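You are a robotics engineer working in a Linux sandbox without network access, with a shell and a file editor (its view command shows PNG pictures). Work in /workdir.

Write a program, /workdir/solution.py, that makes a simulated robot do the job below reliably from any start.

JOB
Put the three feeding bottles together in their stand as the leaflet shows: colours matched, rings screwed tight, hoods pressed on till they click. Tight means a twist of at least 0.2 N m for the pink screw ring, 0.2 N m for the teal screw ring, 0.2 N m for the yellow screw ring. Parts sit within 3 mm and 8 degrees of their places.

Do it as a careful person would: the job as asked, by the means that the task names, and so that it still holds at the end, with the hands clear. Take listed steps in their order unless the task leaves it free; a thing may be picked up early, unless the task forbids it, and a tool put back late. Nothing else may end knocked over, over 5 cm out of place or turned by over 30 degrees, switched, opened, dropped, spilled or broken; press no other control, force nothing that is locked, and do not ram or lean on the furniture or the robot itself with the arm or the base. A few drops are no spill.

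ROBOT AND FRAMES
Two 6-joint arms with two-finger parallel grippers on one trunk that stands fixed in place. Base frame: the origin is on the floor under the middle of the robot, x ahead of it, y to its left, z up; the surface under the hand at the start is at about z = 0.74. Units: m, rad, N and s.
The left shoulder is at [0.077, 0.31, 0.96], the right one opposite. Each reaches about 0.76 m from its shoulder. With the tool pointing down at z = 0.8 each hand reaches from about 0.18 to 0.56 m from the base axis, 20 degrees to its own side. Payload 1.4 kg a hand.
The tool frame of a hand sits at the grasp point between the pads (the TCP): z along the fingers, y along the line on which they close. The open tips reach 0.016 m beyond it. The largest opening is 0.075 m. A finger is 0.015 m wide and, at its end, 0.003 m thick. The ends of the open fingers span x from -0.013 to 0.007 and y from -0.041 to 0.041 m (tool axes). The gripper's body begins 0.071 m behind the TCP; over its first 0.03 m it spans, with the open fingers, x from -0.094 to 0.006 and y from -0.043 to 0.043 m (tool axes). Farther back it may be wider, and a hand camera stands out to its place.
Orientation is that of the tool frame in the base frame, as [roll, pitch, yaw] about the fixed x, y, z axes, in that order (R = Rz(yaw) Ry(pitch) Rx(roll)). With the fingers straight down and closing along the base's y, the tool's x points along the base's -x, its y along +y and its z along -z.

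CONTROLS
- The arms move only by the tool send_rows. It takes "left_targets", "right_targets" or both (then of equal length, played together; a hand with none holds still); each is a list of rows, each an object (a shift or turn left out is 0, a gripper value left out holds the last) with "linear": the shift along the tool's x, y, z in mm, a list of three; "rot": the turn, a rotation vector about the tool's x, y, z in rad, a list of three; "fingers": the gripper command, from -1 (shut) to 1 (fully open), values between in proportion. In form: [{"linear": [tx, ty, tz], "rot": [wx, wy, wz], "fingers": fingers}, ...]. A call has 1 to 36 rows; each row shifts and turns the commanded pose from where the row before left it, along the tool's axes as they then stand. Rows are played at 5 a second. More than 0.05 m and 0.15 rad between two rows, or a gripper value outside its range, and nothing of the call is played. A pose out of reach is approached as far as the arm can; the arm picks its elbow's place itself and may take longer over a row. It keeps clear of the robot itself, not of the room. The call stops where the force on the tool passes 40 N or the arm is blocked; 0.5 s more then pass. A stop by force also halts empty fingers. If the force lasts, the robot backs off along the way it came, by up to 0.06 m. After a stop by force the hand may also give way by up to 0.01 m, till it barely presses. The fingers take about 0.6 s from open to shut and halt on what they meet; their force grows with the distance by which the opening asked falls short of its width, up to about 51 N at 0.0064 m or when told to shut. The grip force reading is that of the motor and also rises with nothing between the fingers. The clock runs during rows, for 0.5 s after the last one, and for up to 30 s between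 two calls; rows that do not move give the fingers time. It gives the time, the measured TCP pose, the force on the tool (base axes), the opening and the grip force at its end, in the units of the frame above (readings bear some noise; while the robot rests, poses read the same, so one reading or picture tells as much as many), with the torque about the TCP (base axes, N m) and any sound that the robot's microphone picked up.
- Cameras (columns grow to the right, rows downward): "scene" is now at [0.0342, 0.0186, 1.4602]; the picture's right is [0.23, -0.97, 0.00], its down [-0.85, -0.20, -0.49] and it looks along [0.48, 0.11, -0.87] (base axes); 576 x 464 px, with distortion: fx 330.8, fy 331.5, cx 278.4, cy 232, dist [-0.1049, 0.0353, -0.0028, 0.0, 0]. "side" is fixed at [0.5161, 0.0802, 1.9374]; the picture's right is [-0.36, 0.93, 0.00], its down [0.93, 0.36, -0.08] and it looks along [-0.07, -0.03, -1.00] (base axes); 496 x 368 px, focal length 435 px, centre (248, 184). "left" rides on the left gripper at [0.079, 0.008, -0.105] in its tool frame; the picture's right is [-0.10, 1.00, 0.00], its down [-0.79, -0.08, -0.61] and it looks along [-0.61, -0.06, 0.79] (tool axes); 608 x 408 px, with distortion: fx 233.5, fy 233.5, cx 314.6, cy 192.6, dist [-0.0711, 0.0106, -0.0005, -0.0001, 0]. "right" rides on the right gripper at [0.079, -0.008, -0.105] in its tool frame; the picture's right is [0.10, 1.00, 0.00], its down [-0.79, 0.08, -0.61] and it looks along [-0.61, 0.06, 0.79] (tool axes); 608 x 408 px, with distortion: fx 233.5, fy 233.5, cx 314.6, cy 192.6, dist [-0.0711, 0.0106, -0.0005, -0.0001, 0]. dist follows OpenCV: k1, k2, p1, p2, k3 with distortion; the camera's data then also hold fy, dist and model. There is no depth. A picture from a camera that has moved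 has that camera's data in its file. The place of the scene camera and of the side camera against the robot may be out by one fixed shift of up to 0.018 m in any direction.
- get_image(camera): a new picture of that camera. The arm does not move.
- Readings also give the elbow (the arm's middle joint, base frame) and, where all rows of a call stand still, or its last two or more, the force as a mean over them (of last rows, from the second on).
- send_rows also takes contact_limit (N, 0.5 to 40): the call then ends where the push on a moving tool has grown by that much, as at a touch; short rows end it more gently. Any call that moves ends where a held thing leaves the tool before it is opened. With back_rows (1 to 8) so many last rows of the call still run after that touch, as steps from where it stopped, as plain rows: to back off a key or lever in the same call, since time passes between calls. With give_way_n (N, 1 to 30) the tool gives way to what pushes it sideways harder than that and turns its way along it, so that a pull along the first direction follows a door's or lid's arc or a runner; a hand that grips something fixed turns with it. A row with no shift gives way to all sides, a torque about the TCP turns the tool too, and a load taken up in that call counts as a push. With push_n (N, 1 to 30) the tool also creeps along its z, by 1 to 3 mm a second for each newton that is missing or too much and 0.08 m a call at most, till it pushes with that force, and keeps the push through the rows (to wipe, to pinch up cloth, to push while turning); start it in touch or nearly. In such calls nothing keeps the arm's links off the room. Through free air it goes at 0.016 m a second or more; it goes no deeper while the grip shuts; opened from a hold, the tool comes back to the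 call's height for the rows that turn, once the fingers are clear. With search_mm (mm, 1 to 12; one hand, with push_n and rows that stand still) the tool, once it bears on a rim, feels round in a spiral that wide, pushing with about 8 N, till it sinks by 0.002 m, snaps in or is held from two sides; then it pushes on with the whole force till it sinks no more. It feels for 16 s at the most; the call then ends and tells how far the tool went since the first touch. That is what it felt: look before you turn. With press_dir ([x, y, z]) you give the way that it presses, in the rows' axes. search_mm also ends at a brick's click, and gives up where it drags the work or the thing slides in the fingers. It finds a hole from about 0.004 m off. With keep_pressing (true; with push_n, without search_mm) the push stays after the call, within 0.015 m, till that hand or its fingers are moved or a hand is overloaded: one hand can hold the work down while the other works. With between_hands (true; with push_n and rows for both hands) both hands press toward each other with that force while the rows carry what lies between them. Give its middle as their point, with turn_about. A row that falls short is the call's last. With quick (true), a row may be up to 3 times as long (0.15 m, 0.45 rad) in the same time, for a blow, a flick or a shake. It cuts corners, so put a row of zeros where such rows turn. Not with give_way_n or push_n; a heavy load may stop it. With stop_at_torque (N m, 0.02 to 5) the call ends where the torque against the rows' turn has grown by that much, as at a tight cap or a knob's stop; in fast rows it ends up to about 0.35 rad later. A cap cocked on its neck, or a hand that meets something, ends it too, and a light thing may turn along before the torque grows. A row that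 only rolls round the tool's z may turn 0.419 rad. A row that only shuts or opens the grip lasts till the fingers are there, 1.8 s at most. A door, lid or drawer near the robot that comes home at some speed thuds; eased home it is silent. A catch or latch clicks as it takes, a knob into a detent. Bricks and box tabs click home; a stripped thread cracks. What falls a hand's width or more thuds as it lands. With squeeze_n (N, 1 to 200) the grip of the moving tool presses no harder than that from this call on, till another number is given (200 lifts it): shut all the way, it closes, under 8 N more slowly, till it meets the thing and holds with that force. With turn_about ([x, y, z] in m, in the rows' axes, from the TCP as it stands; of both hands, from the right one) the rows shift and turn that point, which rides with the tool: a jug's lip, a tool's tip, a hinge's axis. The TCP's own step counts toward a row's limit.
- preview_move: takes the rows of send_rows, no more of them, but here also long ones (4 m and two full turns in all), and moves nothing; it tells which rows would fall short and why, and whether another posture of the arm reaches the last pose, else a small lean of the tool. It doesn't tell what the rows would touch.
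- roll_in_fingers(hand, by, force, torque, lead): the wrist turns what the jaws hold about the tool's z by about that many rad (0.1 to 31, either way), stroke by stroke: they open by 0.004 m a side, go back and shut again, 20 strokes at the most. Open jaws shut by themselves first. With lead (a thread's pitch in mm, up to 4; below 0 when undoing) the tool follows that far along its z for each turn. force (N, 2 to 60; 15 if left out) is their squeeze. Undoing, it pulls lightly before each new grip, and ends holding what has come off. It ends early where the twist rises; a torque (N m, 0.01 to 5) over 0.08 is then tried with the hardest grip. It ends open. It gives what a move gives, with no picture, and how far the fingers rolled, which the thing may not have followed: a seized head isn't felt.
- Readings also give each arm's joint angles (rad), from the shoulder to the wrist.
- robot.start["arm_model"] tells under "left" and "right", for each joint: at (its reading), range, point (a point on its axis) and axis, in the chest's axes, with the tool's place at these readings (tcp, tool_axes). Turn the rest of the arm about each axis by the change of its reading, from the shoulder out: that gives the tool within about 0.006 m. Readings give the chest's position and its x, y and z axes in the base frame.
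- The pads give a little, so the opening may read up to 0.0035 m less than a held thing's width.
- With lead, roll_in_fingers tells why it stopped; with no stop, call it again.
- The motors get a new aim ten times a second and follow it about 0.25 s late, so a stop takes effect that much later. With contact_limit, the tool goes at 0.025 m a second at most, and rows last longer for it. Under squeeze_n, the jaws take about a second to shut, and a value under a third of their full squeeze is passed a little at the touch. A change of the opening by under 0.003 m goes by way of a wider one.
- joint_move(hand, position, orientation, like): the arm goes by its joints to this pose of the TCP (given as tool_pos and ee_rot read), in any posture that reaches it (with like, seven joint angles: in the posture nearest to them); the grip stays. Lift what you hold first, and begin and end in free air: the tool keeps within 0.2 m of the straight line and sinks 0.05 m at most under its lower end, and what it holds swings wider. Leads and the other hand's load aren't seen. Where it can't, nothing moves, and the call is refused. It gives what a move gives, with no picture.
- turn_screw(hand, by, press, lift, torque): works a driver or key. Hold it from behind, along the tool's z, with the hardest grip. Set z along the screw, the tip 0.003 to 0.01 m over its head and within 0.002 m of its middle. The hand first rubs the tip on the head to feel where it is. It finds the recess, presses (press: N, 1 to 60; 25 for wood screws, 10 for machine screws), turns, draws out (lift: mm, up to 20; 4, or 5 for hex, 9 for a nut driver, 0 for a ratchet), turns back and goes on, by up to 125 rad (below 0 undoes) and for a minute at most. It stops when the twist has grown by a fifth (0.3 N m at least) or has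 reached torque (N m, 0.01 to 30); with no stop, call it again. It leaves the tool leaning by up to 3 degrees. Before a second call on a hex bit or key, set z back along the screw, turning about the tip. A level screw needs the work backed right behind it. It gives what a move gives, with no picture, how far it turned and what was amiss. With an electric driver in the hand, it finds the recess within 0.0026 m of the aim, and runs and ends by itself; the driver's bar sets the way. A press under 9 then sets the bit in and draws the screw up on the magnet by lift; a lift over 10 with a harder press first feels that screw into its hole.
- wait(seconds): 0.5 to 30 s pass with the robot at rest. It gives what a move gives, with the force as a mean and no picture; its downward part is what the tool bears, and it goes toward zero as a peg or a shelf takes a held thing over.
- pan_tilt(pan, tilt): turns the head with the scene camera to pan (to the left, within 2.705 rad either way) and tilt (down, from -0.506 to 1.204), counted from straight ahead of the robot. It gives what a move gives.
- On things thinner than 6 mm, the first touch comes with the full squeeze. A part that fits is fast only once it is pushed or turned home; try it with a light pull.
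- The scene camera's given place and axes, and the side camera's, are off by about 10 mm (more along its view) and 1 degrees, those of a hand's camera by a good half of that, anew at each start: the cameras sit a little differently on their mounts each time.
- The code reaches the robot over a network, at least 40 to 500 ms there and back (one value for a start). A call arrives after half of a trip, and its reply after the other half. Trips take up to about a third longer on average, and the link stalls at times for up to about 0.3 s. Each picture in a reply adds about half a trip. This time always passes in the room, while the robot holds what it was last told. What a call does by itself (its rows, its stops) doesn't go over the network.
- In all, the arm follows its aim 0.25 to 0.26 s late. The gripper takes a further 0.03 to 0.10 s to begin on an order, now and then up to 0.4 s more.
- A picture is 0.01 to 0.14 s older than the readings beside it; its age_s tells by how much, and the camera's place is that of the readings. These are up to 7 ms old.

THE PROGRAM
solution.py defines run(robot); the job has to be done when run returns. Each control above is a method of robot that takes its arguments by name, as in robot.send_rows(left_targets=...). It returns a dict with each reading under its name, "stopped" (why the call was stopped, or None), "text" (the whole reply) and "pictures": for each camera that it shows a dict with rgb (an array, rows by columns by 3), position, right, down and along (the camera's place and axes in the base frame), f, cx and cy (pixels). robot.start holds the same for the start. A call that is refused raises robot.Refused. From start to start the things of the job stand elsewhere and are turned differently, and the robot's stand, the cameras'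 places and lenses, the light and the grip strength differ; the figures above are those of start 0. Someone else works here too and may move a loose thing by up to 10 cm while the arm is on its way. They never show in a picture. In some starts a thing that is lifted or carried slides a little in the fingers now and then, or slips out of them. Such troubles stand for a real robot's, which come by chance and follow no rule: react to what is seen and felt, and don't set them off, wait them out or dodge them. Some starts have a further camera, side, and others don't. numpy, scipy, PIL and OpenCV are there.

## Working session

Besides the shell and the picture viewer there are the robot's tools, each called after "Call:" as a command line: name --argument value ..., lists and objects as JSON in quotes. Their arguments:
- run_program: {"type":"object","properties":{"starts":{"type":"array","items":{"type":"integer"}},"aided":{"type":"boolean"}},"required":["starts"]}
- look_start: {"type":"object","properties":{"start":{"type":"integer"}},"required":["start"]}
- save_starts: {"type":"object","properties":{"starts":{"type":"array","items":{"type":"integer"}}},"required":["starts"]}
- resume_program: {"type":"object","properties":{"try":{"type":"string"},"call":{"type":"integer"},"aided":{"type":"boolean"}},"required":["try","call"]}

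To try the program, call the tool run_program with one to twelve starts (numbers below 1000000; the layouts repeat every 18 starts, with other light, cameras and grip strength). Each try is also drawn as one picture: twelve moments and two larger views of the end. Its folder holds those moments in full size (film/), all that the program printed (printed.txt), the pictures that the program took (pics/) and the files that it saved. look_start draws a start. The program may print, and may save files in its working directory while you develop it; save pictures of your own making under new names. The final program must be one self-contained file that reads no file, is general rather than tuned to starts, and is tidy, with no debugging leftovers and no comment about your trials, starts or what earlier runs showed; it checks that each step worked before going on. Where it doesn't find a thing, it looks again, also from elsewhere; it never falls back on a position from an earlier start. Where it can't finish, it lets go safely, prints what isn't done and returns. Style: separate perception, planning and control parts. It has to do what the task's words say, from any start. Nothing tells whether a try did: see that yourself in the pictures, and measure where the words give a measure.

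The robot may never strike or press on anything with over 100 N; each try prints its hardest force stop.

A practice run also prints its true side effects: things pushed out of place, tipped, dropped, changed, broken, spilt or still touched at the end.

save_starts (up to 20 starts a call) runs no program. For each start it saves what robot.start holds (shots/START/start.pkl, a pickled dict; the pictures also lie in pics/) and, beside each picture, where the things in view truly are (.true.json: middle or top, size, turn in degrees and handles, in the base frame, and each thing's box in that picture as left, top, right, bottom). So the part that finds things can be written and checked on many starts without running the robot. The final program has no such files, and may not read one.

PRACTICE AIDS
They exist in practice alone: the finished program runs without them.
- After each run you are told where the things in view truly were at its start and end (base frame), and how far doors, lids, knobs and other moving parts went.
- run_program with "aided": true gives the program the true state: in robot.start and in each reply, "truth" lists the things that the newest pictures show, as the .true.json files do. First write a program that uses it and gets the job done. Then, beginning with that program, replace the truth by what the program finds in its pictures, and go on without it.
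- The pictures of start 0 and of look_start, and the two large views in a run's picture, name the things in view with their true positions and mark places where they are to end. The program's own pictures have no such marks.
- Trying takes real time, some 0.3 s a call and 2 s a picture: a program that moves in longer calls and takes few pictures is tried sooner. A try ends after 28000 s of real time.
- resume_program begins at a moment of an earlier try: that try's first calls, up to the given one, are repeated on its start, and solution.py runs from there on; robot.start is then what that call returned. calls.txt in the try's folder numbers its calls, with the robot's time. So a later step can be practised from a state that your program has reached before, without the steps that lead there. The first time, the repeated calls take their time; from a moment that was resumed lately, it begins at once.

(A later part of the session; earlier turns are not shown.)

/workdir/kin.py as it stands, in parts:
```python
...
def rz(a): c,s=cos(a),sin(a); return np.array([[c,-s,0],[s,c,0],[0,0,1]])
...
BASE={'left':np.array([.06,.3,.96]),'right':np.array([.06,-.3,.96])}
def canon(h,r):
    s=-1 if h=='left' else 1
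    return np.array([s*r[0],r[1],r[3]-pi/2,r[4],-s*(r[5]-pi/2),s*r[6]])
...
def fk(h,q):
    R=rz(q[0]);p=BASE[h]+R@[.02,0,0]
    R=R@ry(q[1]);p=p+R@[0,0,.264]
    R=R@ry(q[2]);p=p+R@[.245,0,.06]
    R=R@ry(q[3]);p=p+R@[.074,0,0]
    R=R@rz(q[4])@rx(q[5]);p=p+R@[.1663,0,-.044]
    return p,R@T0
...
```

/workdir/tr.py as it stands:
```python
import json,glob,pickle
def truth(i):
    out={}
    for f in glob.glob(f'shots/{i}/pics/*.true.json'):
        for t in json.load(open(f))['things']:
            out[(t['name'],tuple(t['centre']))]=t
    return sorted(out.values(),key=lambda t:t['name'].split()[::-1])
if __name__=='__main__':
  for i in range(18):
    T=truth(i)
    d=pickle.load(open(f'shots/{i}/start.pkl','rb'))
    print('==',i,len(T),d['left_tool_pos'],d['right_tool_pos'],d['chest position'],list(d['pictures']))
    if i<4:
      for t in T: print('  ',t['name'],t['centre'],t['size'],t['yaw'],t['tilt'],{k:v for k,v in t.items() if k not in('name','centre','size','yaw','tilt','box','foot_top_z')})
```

View /workdir/v/a.png

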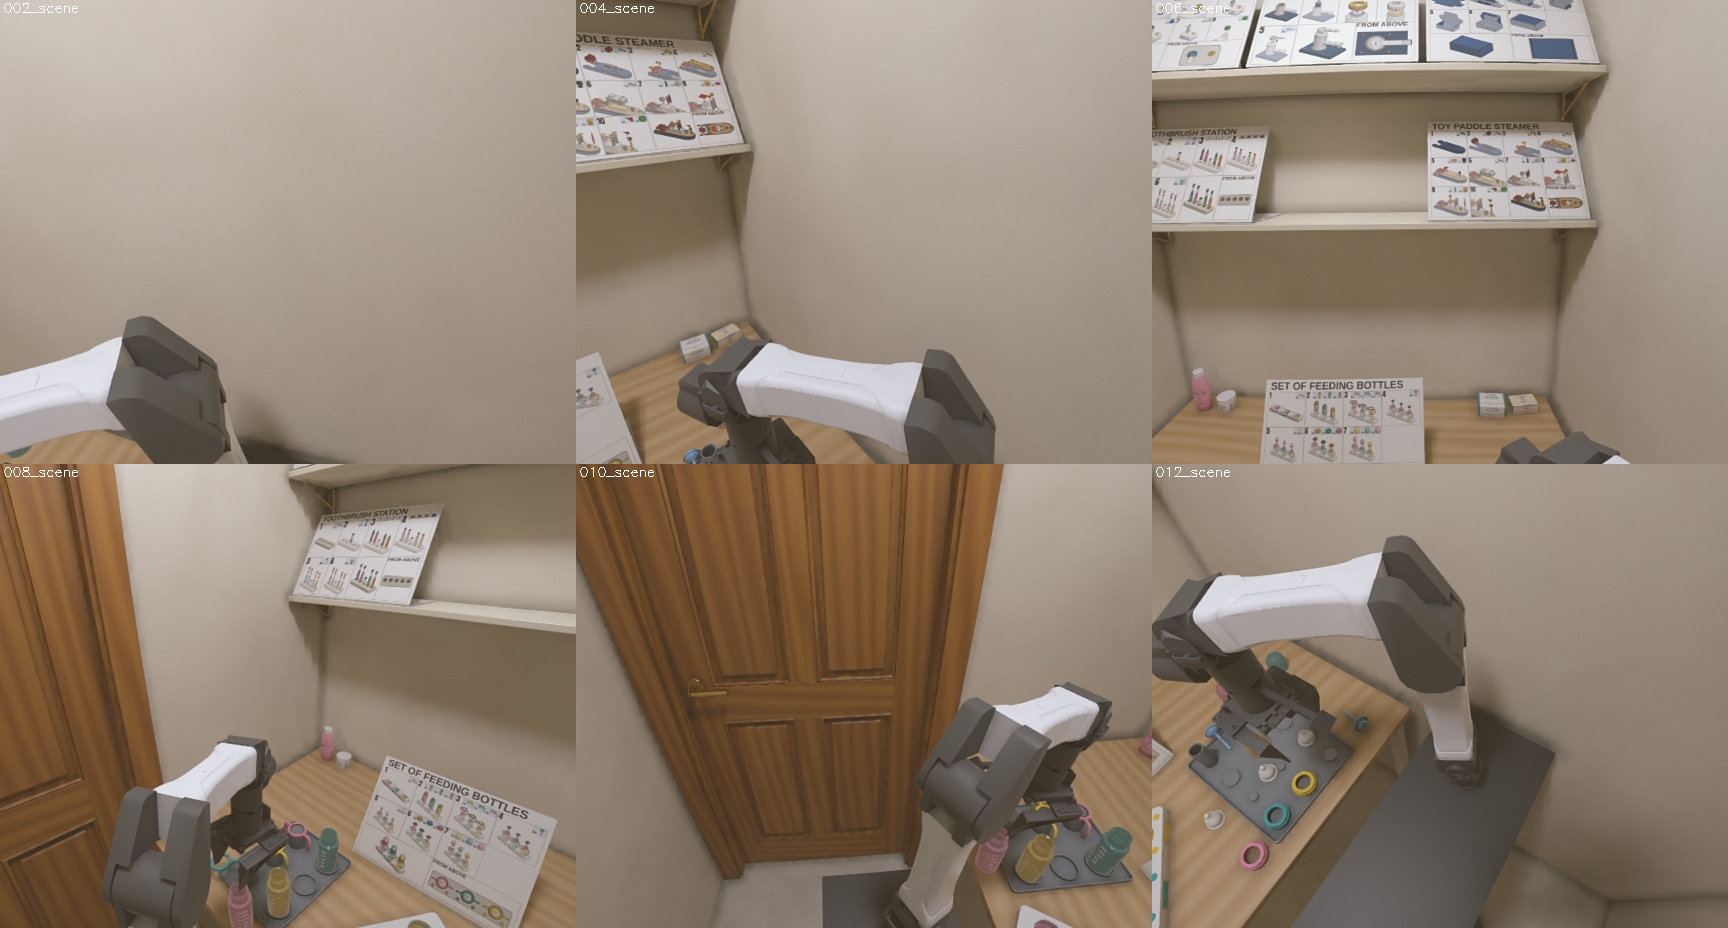

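```bash
cd /workdir; cat > off.py <<'E'
import numpy as np, cv2, pickle
from scipy.spatial.transform import Rotation as Rot
from kin import *
from tr import truth
np.set_printoptions(precision=4,suppress=True,linewidth=170)
class Cam:
    def __init__(s,p):
        s.rgb=p['rgb']; s.t=np.array(p['position'],float)
        s.R=Rot.from_matrix(np.c_[p['right'],p['down'],p['along']]).as_matrix()
        s.K=np.array([[p['f'],0,p['cx']],[0,p.get('fy',p['f']),p['cy']],[0,0,1]]); s.d=np.array(p.get('dist',[0]*5),float)
    def proj(s,P,R=None,t=None):
        c=(np.atleast_2d(P)-(s.t if t is None else t))@(s.R if R is None else R)
        return s.pc(c)
    def pc(s,c):
        z=np.maximum(c[:,2],1e-3);x=c[:,0]/z;y=c[:,1]/z;r=x*x+y*y;k=s.d
        g=1+k[0]*r+k[1]*r*r
        return np.c_[s.K[0,0]*(x*g+2*k[2]*x*y+k[3]*(r+2*x*x))+s.K[0,2],s.K[1,1]*(y*g+k[2]*(r+2*y*y)+2*k[3]*x*y)+s.K[1,2]]
    def ray(s,uv):
        n=cv2.undistortPointsIter(np.array(uv,float).reshape(-1,1,2),s.K,s.d,None,None,(3,30,1e-6))[:,0]
        return np.c_[n,np.ones(len(n))]@s.R.T
    def plane(s,uv,z):
        d=s.ray(uv); return s.t+d*((z-s.t[2])/d[:,2])[:,None]
def pics(run):
    L=pickle.load(open(f'runs/{run}/log.pkl','rb')); out=[]; last=L[0][2]
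    for i,(n,k,o) in enumerate(L):
        if 'left_tool_pos' in o: last=o
        for c,p in o['pictures'].items():
            C=Cam(p);C.name=c;C.i=i;C.last=last;C.truth=o.get('truth')
            if c in BASE: C.q=canon(c,last[c+'_joint angles']);C.tp=np.array(last[c+'_tool_pos']);C.tR=Rot.from_euler('xyz',last[c+'_ee_rot']).as_matrix()
            out.append(C)
    return out
def ortho(C,z,x0=.15,x1=1.15,y0=-.6,y1=.85,res=.001):
    X,Y=np.meshgrid(np.arange(x1,x0,-res),np.arange(y1,y0,-res),indexing='ij')
    uv=C.proj(np.c_[X.ravel(),Y.ravel(),np.full(X.size,z)]).reshape(*X.shape,2).astype('f')
    return cv2.remap(C.rgb,uv,None,cv2.INTER_CUBIC)
def grid(ims,cols,out='v/a.png'):
    H=max(i.shape[0] for i in ims);W=max(i.shape[1] for i in ims)
    g=np.zeros(((len(ims)+cols-1)//cols*H,cols*W,3),np.uint8)
    for k,i in enumerate(ims): g[k//cols*H:k//cols*H+i.shape[0],k%cols*W:k%cols*W+i.shape[1]]=i
    cv2.imwrite(out,g[...,::-1])
E
python3 -c "
from off import *
P=pics('004_start14');T=truth(14)
for h in BASE:
  H=[c for c in P if c.name==h]
  print(h,'fk err',np.abs([fk(h,c.q)[0]-c.tp for c in H]).max(0))
  m=np.array([np.r_[c.tR.T@(c.t-c.tp),Rot.from_matrix(c.tR.T@c.R).as_rotvec()] for c in H]);print(m.mean(0),m.std(0))
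for h in BASE:
  M=[]
  for i in range(18):
    d=pickle.load(open(f'shots/{i}/start.pkl','rb'));c=Cam(d['pictures'][h]);tR=Rot.from_euler('xyz',d[h+'_ee_rot']).as_matrix()
    M.append(np.r_[tR.T@(c.t-d[h+'_tool_pos']),Rot.from_matrix(tR.T@c.R).as_rotvec()])
  print(np.mean(M,0),np.std(M,0))
ims=[]
for c in [c for c in P if c.name in BASE][2::6]:
  im=c.rgb.copy()
  for t in T:
    u=c.proj(t['centre'])[0]
    if np.abs(u).max()<1e4: cv2.drawMarker(im,tuple(u.astype(int).tolist()),(255,0,0),0,8)
  ims.append(im)
grid(ims,3)
"
```

```text
left fk err [0.0005 0.0005 0.0006]
[ 0.0792  0.008  -0.1052 -0.4977 -0.5474  1.6014] [0.0002 0.0003 0.0002 0.0009 0.0013 0.001 ]
right fk err [0.0006 0.0004 0.0008]
[ 0.0801 -0.0084 -0.1047 -0.5346 -0.4843  1.4149] [0.0006 0.0008 0.0004 0.0011 0.0009 0.0009]
[ 0.0792  0.0078 -0.1051 -0.4961 -0.5478  1.6014] [0.0003 0.0003 0.0003 0.001  0.0014 0.0009]
[ 0.0793 -0.0078 -0.1043 -0.5337 -0.4843  1.4158] [0.001  0.0008 0.0001 0.0013 0.0013 0.0007]
```

View /workdir/v/a.png

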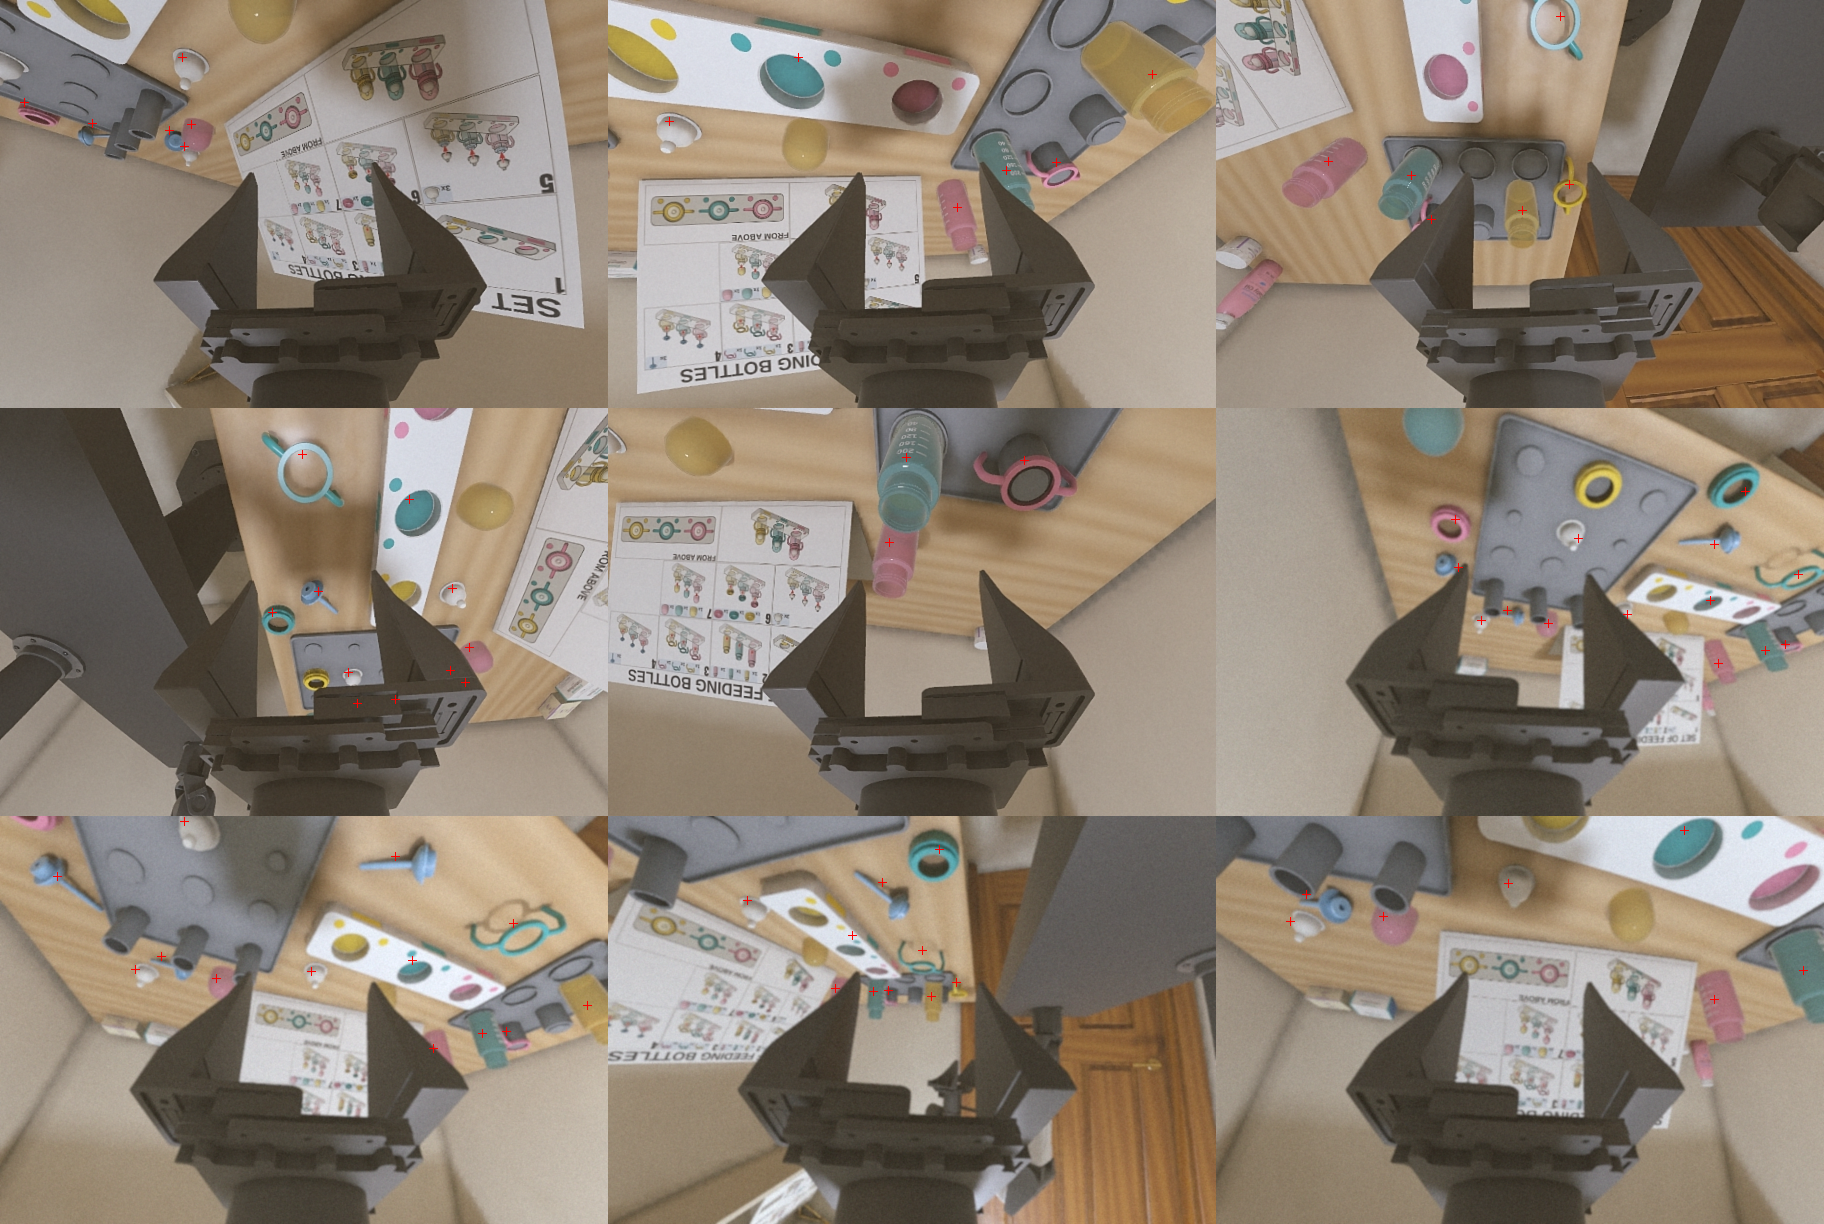

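```bash
cd /workdir; cat > m1.py <<'E'
from off import *
import json
from scipy.optimize import least_squares
def truecam(i,name='scene'):
    d=pickle.load(open(f'shots/{i}/start.pkl','rb'));c=Cam(d['pictures'][name])
    T=[t for t in json.load(open(f'shots/{i}/pics/000_{name}.true.json'))['things'] if t['name']=='teat' or 'ring' in t['name'] or 'feeding' in t['name'] or 'hood' in t['name'] or 'stand' in t['name']]
    a=np.linspace(0,2*pi,24)
    def pts(t):
        if 'stand' in t['name']:
            p=np.array([[x*.175+.01*cos(b),y*.0325+.01*sin(b),z*.014] for x in(-1,1) for y in(-1,1) for z in(-1,1) for b in a])@rz(np.radians(t['yaw'])).T
            return p+t['centre']
        h=t['size'][2]/2
        pr={'teat':[(.021,-h),(.005,h)],'ring':[(.0285,-h),(.025,h)],'bottle':[(.028,-h),(.028,h-.025),(.021,h)],'hood':[(.028,-h),(.026,0),(.02,h-.008),(0,h)]}[t['name'].split()[-1]]
        return np.vstack([np.c_[r*np.cos(a),r*np.sin(a),z+0*a] for r,z in pr])+t['centre']
    PP=[pts(t) for t in T]
    def f(x):
        R=c.R@Rot.from_rotvec(x[3:]).as_matrix();r=[]
        for t,p in zip(T,PP):
            u=c.proj(p,R,c.t+x[:3]); r+=list(np.r_[u.min(0),u.max(0)]-t['box'])
        return np.r_[r,x[:3]/.02,x[3:]/.03]
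    s=least_squares(f,np.zeros(6),loss='cauchy',f_scale=3);s=least_squares(f,s.x,loss='cauchy',f_scale=.7)
    c.R=c.R@Rot.from_rotvec(s.x[3:]).as_matrix();c.t=c.t+s.x[:3];c.res=s.fun[:-6].reshape(-1,4);c.x=s.x
    return c
if __name__=='__main__':
    ims=[]
    for i in(12,11):
        c=truecam(i);print(c.x,np.median(c.res,0))
        im=ortho(c,.744,x0=.15,x1=.8,y0=-.55,y1=.85,res=.0008)
        for x in np.arange(.2,.8,.1):
            for y in np.arange(-.5,.85,.1):
                p=(int((.85-y)/.0008),int((.8-x)/.0008));cv2.drawMarker(im,p,(255,0,0),0,6)
                if abs(x-.2)<.01 or abs(y-.8)<.01: cv2.putText(im,'%.1f,%.1f'%(x,y),p,0,.4,(255,0,0))
        ims.append(im)
    grid(ims,1)
E
python3 m1.py
```

```text
[ 0.     -0.0098 -0.0107  0.0061 -0.0009 -0.0077] [ 0.0981 -0.2198 -0.2013  0.2122]
[ 0.0014 -0.0048 -0.0031  0.0082 -0.0001 -0.0199] [ 0.2045  0.095  -0.086  -0.1998]
```

View /workdir/v/a.png

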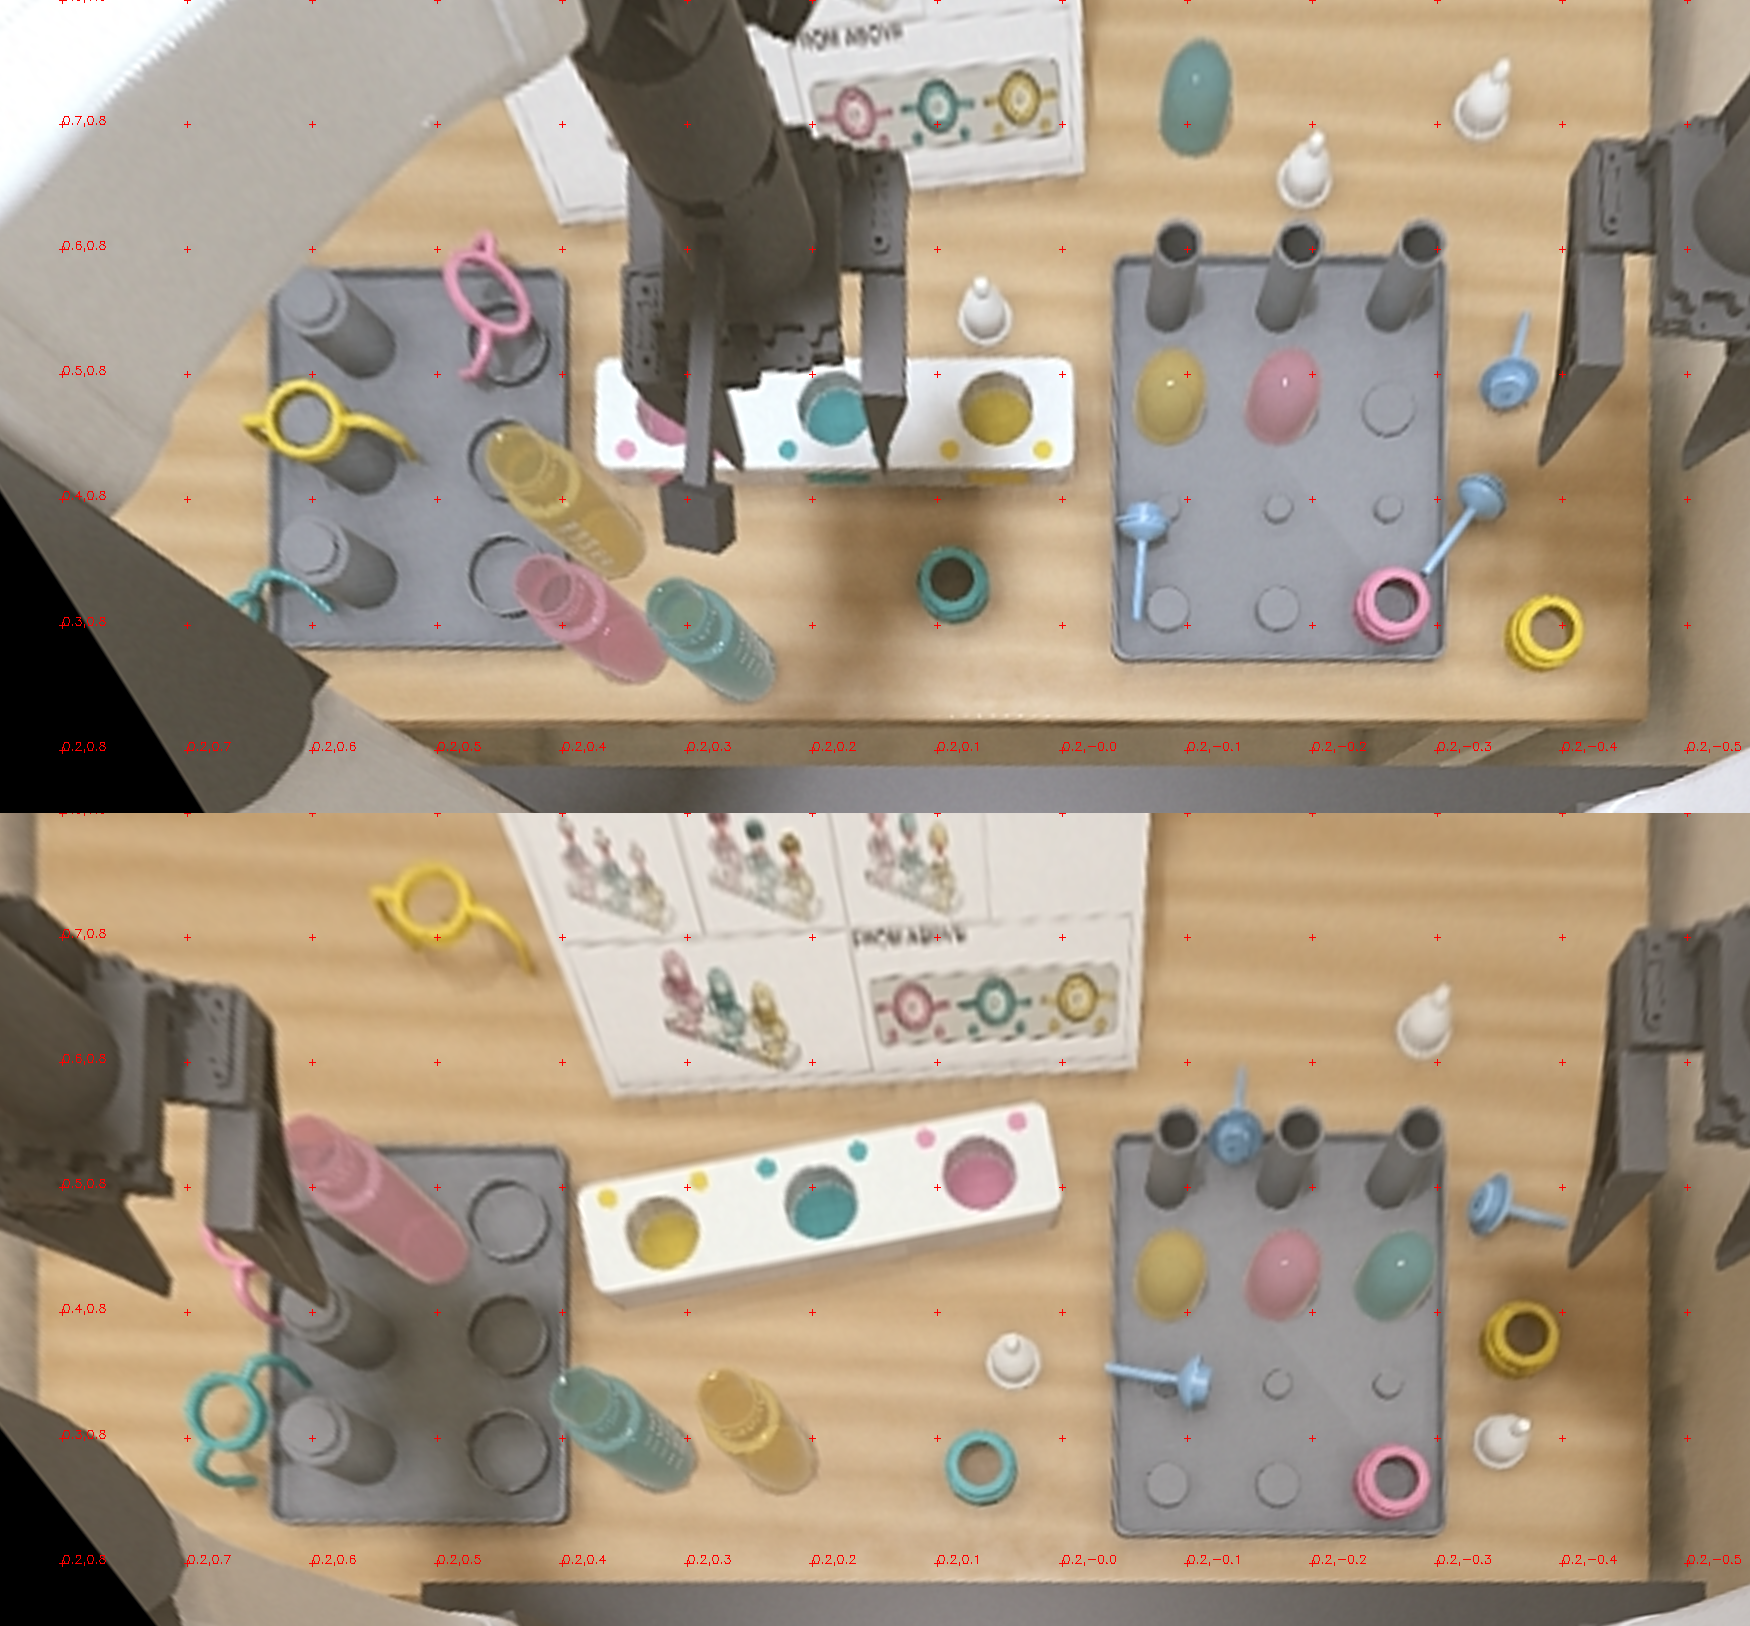

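```bash
cd /workdir; python3 -c "
from m1 import *
P=pics('003_start0')
for c in P[4:8]: print(c.name,len(c.truth),c.truth[0], [t['name'][:9] for t in c.truth][-3:])
for h in BASE:
  for i in range(0,18,2):
    c=truecam(i,h); print(h,i,np.round(c.x[:3]*1000,1),np.round(np.degrees(c.R@c.x[3:]),1),np.round(np.median(np.abs(c.res)),2))
"
```

```text
left 16 {'name': 'white bottle stand', 'centre': [0.464, 0.236, 0.754], 'size': [0.37, 0.085, 0.028], 'yaw': -35.0, 'tilt': 0, 'foot_top_z': [0.74, 0.768]} ['pink scre', 'pink teat', 'teal scre']
left 16 {'name': 'white bottle stand', 'centre': [0.464, 0.236, 0.754], 'size': [0.37, 0.085, 0.028], 'yaw': -35.0, 'tilt': 0, 'foot_top_z': [0.74, 0.768]} ['pink scre', 'pink teat', 'teal scre']
left 16 {'name': 'white bottle stand', 'centre': [0.464, 0.236, 0.754], 'size': [0.37, 0.085, 0.028], 'yaw': -35.0, 'tilt': 0, 'foot_top_z': [0.74, 0.768]} ['pink scre', 'pink teat', 'teal scre']
left 16 {'name': 'white bottle stand', 'centre': [0.464, 0.236, 0.754], 'size': [0.37, 0.085, 0.028], 'yaw': -35.0, 'tilt': 0, 'foot_top_z': [0.74, 0.768]} ['pink scre', 'pink teat', 'teal scre']
left 0 [ 0.8 -4.   3. ] [1.  1.8 0. ] 0.3
left 2 [-0.8  7.6 -2.5] [-2.8  0.  -3.5] 0.27Traceback (most recent call last):
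  File "<string>", line 7, in <module>
    c=truecam(i,h); print(h,i,np.round(c.x[:3]*1000,1),np.round(np.degrees(c.R@c.x[3:]),1),np.round(np.median(np.abs(c.res)),2))
  File "/workdir/m1.py", line 21, in truecam
    s=least_squares(f,np.zeros(6),loss='cauchy',f_scale=3);s=least_squares(f,s.x,loss='cauchy',f_scale=.7)
    return func(*args, **kwargs)
    vector_fun = VectorFunction(
        fun_wrapped,
    ...<6 lines>...
        workers=workers
    )
    self._update_fun()
    ~~~~~~~~~~~~~~~~^^
    self.f = self.fun_wrapped(xp_copy(self.x))
             ~~~~~~~~~~~~~~~~^^^^^^^^^^^^^^^^^
    return np.atleast_1d(self.fun(x))
                         ~~~~~~~~^^^
    return self.f(x, *self.args, **self.kwargs)
           ~~~~~~^^^^^^^^^^^^^^^^^^^^^^^^^^^^^^
  File "/workdir/m1.py", line 19, in f
    u=c.proj(p,R,c.t+x[:3]); r+=list(np.r_[u.min(0),u.max(0)]-t['box'])
                                                              ~^^^^^^^
KeyError: 'box'
```

```bash
cd /workdir; cat > m2.py <<'E'
from off import *
def lookat(c,p,half=.07,n=300):
    z=np.array(p)-c.t;d=np.linalg.norm(z);z/=d;x=np.cross(z,[0,0,1.]);x/=np.linalg.norm(x);y=np.cross(z,x)
    g=np.linspace(-half,half,n);U,V=np.meshgrid(g,g)
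    uv=c.proj(np.array(p)+U.reshape(-1,1)*x+V.reshape(-1,1)*y).reshape(n,n,2).astype('f')
    return cv2.remap(c.rgb,uv,None,cv2.INTER_CUBIC)
if __name__=='__main__':
  ims=[]
  D=[(c,t) for r,s in(('003_start0',0),('004_start0',0),('004_start14',14)) for c in pics(r) if c.name in BASE for t in truth(s)]
  for key in('feeding','collar','straw','teat','ring'):
    L=[]
    for c,t in D:
        if key not in t['name'] or 'hood' in t['name']: continue
        v=np.array(t['centre'])-c.t;u=c.proj(t['centre'])[0]
        if v@c.R[:,2]<.05 or not(50<u[0]<560 and 40<u[1]<330) or (u[1]>150 and 150<u[0]<470): continue
        L.append((np.linalg.norm(v)-.5*v[2],c,t))
    L.sort(key=lambda a:a[0])
    ims+=[lookat(c,t['centre'],{'feeding':.085,'collar':.07,'straw':.06}.get(key,.045)) for _,c,t in L[:6]]
  grid(ims,6)
E
python3 m2.py
```

```text
(no output)
```

View /workdir/v/a.png

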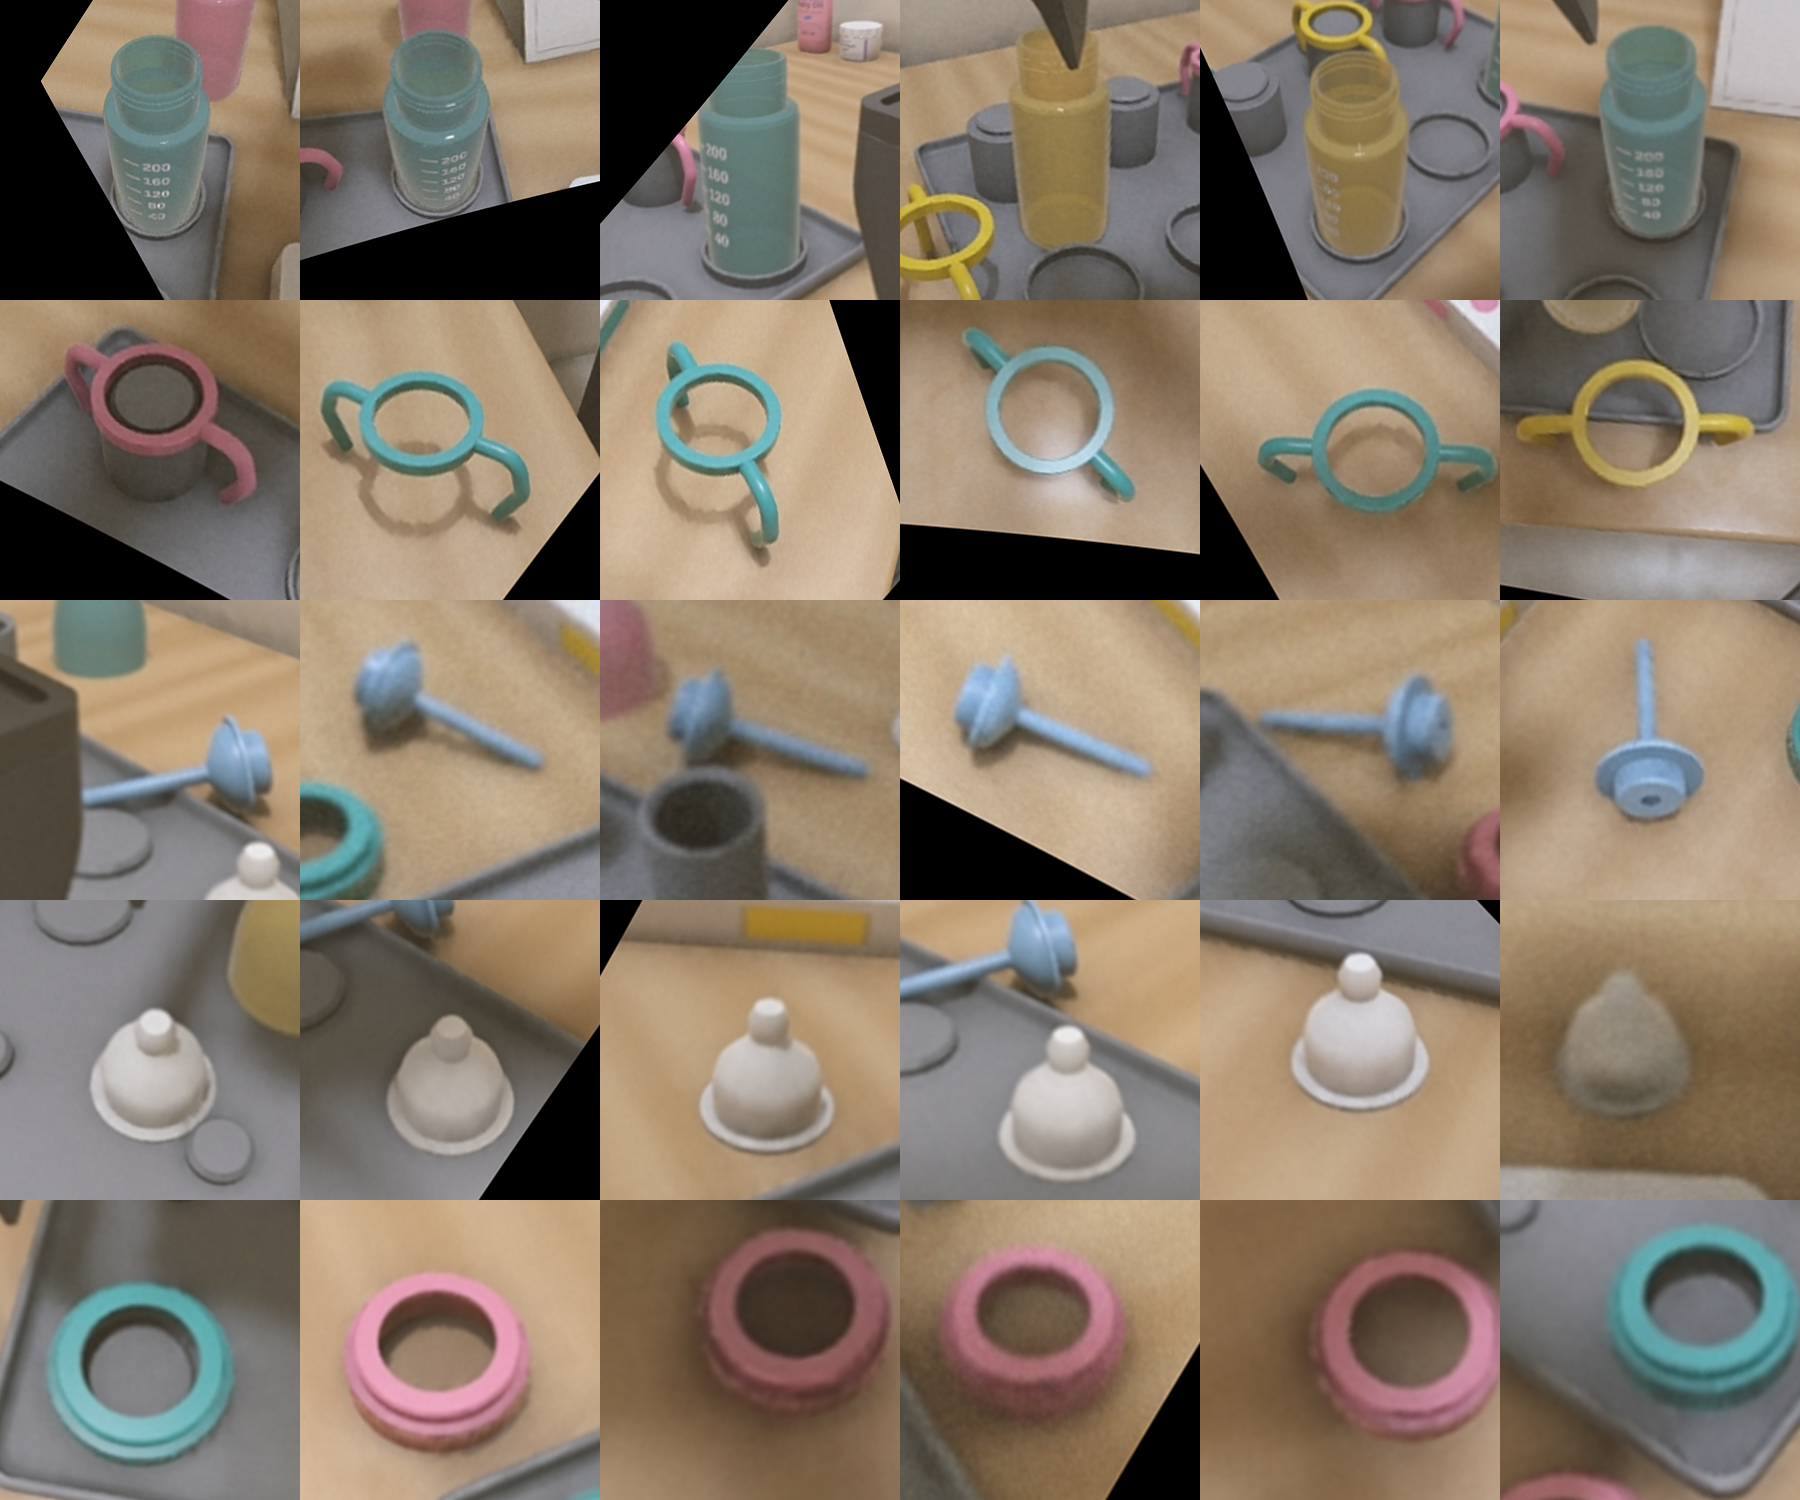

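```bash
cd /workdir; cat > geo.py <<'E'
from off import *
def lathe(profile,at=(0,0,0),n=40):
    pr=np.array(profile,float)/1000;a=np.linspace(0,2*pi,n,endpoint=False)
    return np.stack([np.outer(pr[:,0],np.cos(a)),np.outer(pr[:,0],np.sin(a)),np.outer(pr[:,1],np.ones(n))],-1)+np.array(at)/1000
def tube(path,r,n=12):
    p=np.array([(x,0,z) for x,z in path])/1000;t=np.gradient(p,axis=0);t/=np.linalg.norm(t,axis=1)[:,None]
    a=np.linspace(0,2*pi,n,endpoint=False);y=np.array([0,1.,0])
    g=p[:,None]+r/1000*(np.cos(a)[:,None]*np.cross(y,t)[:,None]+np.sin(a)[:,None]*y)
    return np.concatenate([p[:1,None]+0*g[:1],g,p[-1:,None]+0*g[:1]])
def slab(L,W,H,r):
    o=np.array([[sx*(L/2-r)+r*cos(a),sy*(W/2-r)+r*sin(a)] for k,(sx,sy) in enumerate([(1,1),(-1,1),(-1,-1),(1,-1)]) for a in np.linspace(k*pi/2,(k+1)*pi/2,5)])
    return np.array([np.c_[o*s,np.full(len(o),z)] for s,z in((0,0),(1,0),(1,H),(0,H))])/1000
class Shape:
    def __init__(s,*grids,step=.004):
        Q=[];E=[]
        for g in grids:
            h=np.roll(g,-1,1);q=np.stack([g[:-1],h[:-1],h[1:],g[1:]],2)
            n=np.cross(q[:,:,2]-q[:,:,0],q[:,:,3]-q[:,:,1]);n/=np.linalg.norm(n,axis=2)[...,None]+1e-15
            Q.append(np.concatenate([q,n[:,:,None]],2).reshape(-1,5,3))
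            E.append(np.stack([g[1:-1],h[1:-1],n[:-1],n[1:]],2).reshape(-1,4,3))
            E.append(np.stack([g[:-1],g[1:],n,np.roll(n,1,1)],2).reshape(-1,4,3))
        Q=np.concatenate(Q);E=np.concatenate(E);E=E[(E[:,2]*E[:,3]).sum(1)<.9999]
        s.quads,s.fn=Q[:,:4],Q[:,4]
        k=np.maximum(1,np.round(np.linalg.norm(E[:,1]-E[:,0],axis=1)/step)).astype(int)
        t=np.concatenate([(np.arange(m)+.5)/m for m in k]);E=np.repeat(E,k,0)
        s.d=(E[:,1]-E[:,0]);s.p=E[:,0]+t[:,None]*s.d;s.d/=np.repeat(k,k)[:,None];s.n1,s.n2=E[:,2],E[:,3]
    def rim(s,eye):
        v=eye-s.p;m=(v*s.n1).sum(1)*(v*s.n2).sum(1)<0
        return s.p[m],s.d[m],(s.n1+s.n2)[m]
    def mask(s,c,R,t):
        eye=R.T@(c.t-t);q=s.quads[((eye-s.quads[:,0])*s.fn).sum(1)>0]
        P=(q.reshape(-1,3)@R.T+t-c.t)@c.R;ok=((P[:,2]>.02)&(np.hypot(P[:,0],P[:,1])<2.6*P[:,2])).reshape(-1,4).all(1)
        u=np.round(c.pc(P).reshape(-1,4,2)[ok]*16).astype(np.int32);m=np.zeros(c.rgb.shape[:2],np.uint8)
        for a in u: cv2.fillConvexPoly(m,a,1,8,4)
        return m
PROF=dict(
 bottle=[(0,0),(26,0),(28,3),(28,98),(26,102),(20.5,103),(20.5,124),(0,124)],
 straw=[(0,0),(3.3,0),(3.3,60),(8,60),(15,65),(18,70),(21,70),(21,72),(12.5,72),(12.5,82),(0,82)],
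 teat=[(0,0),(21,0),(21,2),(16.5,2),(16.5,12),(14,20),(8,26),(4.5,29),(6.2,34),(5.5,38),(3.5,40),(0,40)],
 ring=[(22,0),(28.5,0),(28.5,13),(25,14),(25,20),(17.5,20),(17.5,17),(22,17),(22,0),(28.5,0)],
 hood=[(0,0),(28,0),(28,10),(26,28),(21,42),(12,50),(0,52)])
H=[(27,52),(42,51),(51,43),(53,26),(50,12),(43,3)]
SH={k:Shape(lathe(v)) for k,v in PROF.items()}
SH['collar']=Shape(lathe([(22,49),(28,49),(28,55),(22,55),(22,49),(28,49)]),tube(H,4),tube([(-x,z) for x,z in H],4))
SH['stand']=Shape(slab(370,85,28,12),step=.01)
def disc(r): return Shape(lathe([(0,0),(r,0),(r,.1),(0,.1)],n=24))
SH['dot']=disc(7.5)
def outline(c,shape,R,t,mask):
    p,d,n=shape.rim(R.T@(c.t-t));p=p@R.T+t;d=d@R.T;n=n@R.T
    pc=(p-c.t)@c.R;ok=(pc[:,2]>.02)&(np.hypot(pc[:,0],pc[:,1])<2*pc[:,2]);p,d,n=p[ok],d[ok],n[ok]
    u=c.proj(p);T=c.proj(p+d*.1)-u;L=np.linalg.norm(T,axis=1)+1e-9;N=np.c_[T[:,1],-T[:,0]]/L[:,None]
    N*=np.sign(((c.proj(p+n*1e-3)-u)*N).sum(1))[:,None]
    h,w=mask.shape;ok=(u[:,0]>5)&(u[:,0]<w-6)&(u[:,1]>5)&(u[:,1]<h-6)
    ok[ok]=at(mask,(u+1.6*N)[ok])==0
    return p[ok],u[ok],N[ok],L[ok]*10
def at(m,u):
    i=np.round(u).astype(int);return m[np.clip(i[...,1],0,m.shape[0]-1),np.clip(i[...,0],0,m.shape[1]-1)]
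def tpose(t):
    k=t['name'].split()[-1];R=rz(np.radians(t['yaw']));return k,R,np.array(t['centre'])-[0,0,t['size'][2]/2]
E
cat > m3.py <<'E'
from geo import *
import sys
from scipy.optimize import least_squares
def objs(s):
    O=[]
    for t in truth(s):
        if t['tilt']>0: continue
        k,R,p=tpose(t);O.append((k,R,p))
        if k=='stand':
            for w in(-.125,0,.125):
                for e in(-.0375,.0375): O.append(('dot',R,p+R@[w+e,-.0275,.028]))
    return O
def gmask(H):
    g=np.array([c.rgb.astype('f').max(2)/c.rgb[340:,250:380].mean() for c in H]);m=(np.percentile(g,70,axis=0)<1.75).astype(np.uint8);m[:140]=0
    return cv2.dilate(cv2.morphologyEx(m,cv2.MORPH_CLOSE,np.ones((25,25))),np.ones((13,13)))
def contours(c,O,gm):
    M=[SH[k].mask(c,R,p) for k,R,p in O];out=[]
    for i,(k,R,p) in enumerate(O):
        P,u,N,L=outline(c,SH[k],R,p,M[i]);ok=at(gm,u)==0
        for j,(k2,_,p2) in enumerate(O):
            if j!=i and k2 not in('stand','dot'): ok&=at(M[j],u)==0
        out.append((P[ok],u[ok],N[ok],np.full(ok.sum(),i)))
    return [np.concatenate(a) for a in zip(*out)]
def edges(F,u,N,w):
    s=np.arange(-w-1,w+1.01,.5);pr=cv2.remap(F,(u[:,None]+s[None,:,None]*N[:,None]).astype('f'),None,cv2.INTER_CUBIC,borderMode=cv2.BORDER_REPLICATE)
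    g=np.linalg.norm(pr[:,2:]-pr[:,:-2],axis=2);s=s[1:-1];i=np.clip(g.argmax(1),1,len(s)-2);r=np.arange(len(u))
    a,b,d=g[r,i-1],g[r,i],g[r,i+1];ok=(b>=a)&(b>=d)&(b>2)
    return s[i]+.25*(a-d)/np.minimum(a-2*b+d,-1e-6),ok
def fit(c,O,gm):
    c.R0,c.t0=c.R.copy(),c.t.copy()
    F=cv2.GaussianBlur(cv2.cvtColor(c.rgb.astype('f')/255,cv2.COLOR_RGB2Lab),(0,0),.7);c.F=F
    P,u,N,I=contours(c,O,gm)
    if len(P)<150: return False
    G=cv2.GaussianBlur(F*np.float32([.5,1,1]),(0,0),1.5);gx=cv2.Sobel(G,-1,1,0);gy=cv2.Sobel(G,-1,0,1)
    best=(-1,);g=np.radians(np.arange(-5.6,5.7,.8));k=max(1,len(P)//250);pc=(P[::k]-c.t)@c.R;n=N[::k]
    W=np.array(np.meshgrid(g,g,g)).reshape(3,-1).T;RR=Rot.from_rotvec(W).as_matrix()
    uu=c.pc((pc@RR).reshape(-1,3)).reshape(len(W),-1,2)
    sc=np.minimum(np.linalg.norm(at(gx,uu)*n[:,:1]+at(gy,uu)*n[:,1:],axis=2),50).sum(1);c.R=c.R@RR[sc.argmax()]
    for w in(7,5,3,2,2):
        P,u,N,I=contours(c,O,gm);d,ok=edges(F,u,N,w);P,u,N,d,I=P[ok],u[ok],N[ok],d[ok],I[ok]
        f=lambda x:np.r_[((c.proj(P,c.R@Rot.from_rotvec(x[3:]).as_matrix(),c.t+x[:3])-u)*N).sum(1)-d,(c.t+x[:3]-c.t0)/.02]
        s=least_squares(f,np.zeros(6),loss='cauchy',f_scale=w/4,x_scale=.001);c.R=c.R@Rot.from_rotvec(s.x[3:]).as_matrix();c.t=c.t+s.x[:3]
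    c.obs=(P,u+d[:,None]*N,N,I);c.res=s.fun[:-3];c.cov=np.linalg.inv(s.jac.T@s.jac)
    return True
if __name__=='__main__':
  for run,s in(('004_start14',14),('004_start0',0)):
    A=pics(run);O=objs(s);ims=[];good=[]
    for h in BASE:
        Hh=[c for c in A if c.name==h];gm=gmask(Hh)
        for c in Hh:
            if not fit(c,O,gm): continue
            good.append(c)
            im=cv2.resize(c.rgb,None,fx=1.5,fy=1.5)
            for p in c.proj(c.obs[0]): cv2.circle(im,tuple(np.round((p+.5)*1.5-.5).astype(int).tolist()),0,(255,0,0))
            ims.append(im);del c.F
    print(np.round([np.median(np.abs(c.res)) for c in good],2))
    pickle.dump(good,open(f'fit{s}.pkl','wb'))
    if s==14: grid(ims[1::9],2)
E
time python3 m3.py
```

```text
[0.35 0.35 0.45 0.4  0.34 0.3  0.38 0.59 0.37 0.51 0.44 0.42 0.46 0.45 0.41 0.43 0.47 0.44 0.43 0.35 0.44 0.39 0.4  0.41 0.31 0.44 0.35 0.44 0.4  0.3  0.38 0.4  0.42
 0.4  0.38 0.44 0.35 0.42 0.42 0.4  0.42 0.44 0.43 0.36 0.42 0.34 0.38 0.4  0.37 0.39 0.52 0.39 0.45 0.42]
[0.35 0.36 0.41 0.48 0.52 0.28 0.3  0.74 0.33 0.49 0.43 0.35 0.51 0.47 0.7  0.36 0.46 0.6  0.49 0.34 0.4  0.35 0.54 0.58 0.27 0.42 0.28 0.38 0.36 0.36 0.41 0.31 0.37
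 0.4  0.31 0.37 0.35 0.34 0.37 0.4  0.5  0.3  0.36 0.39 0.37 0.37 0.35 0.39 0.39 0.36 0.52 0.47 0.39]
real	0m55.986s
user	0m44.664s
sys	0m3.661s
```

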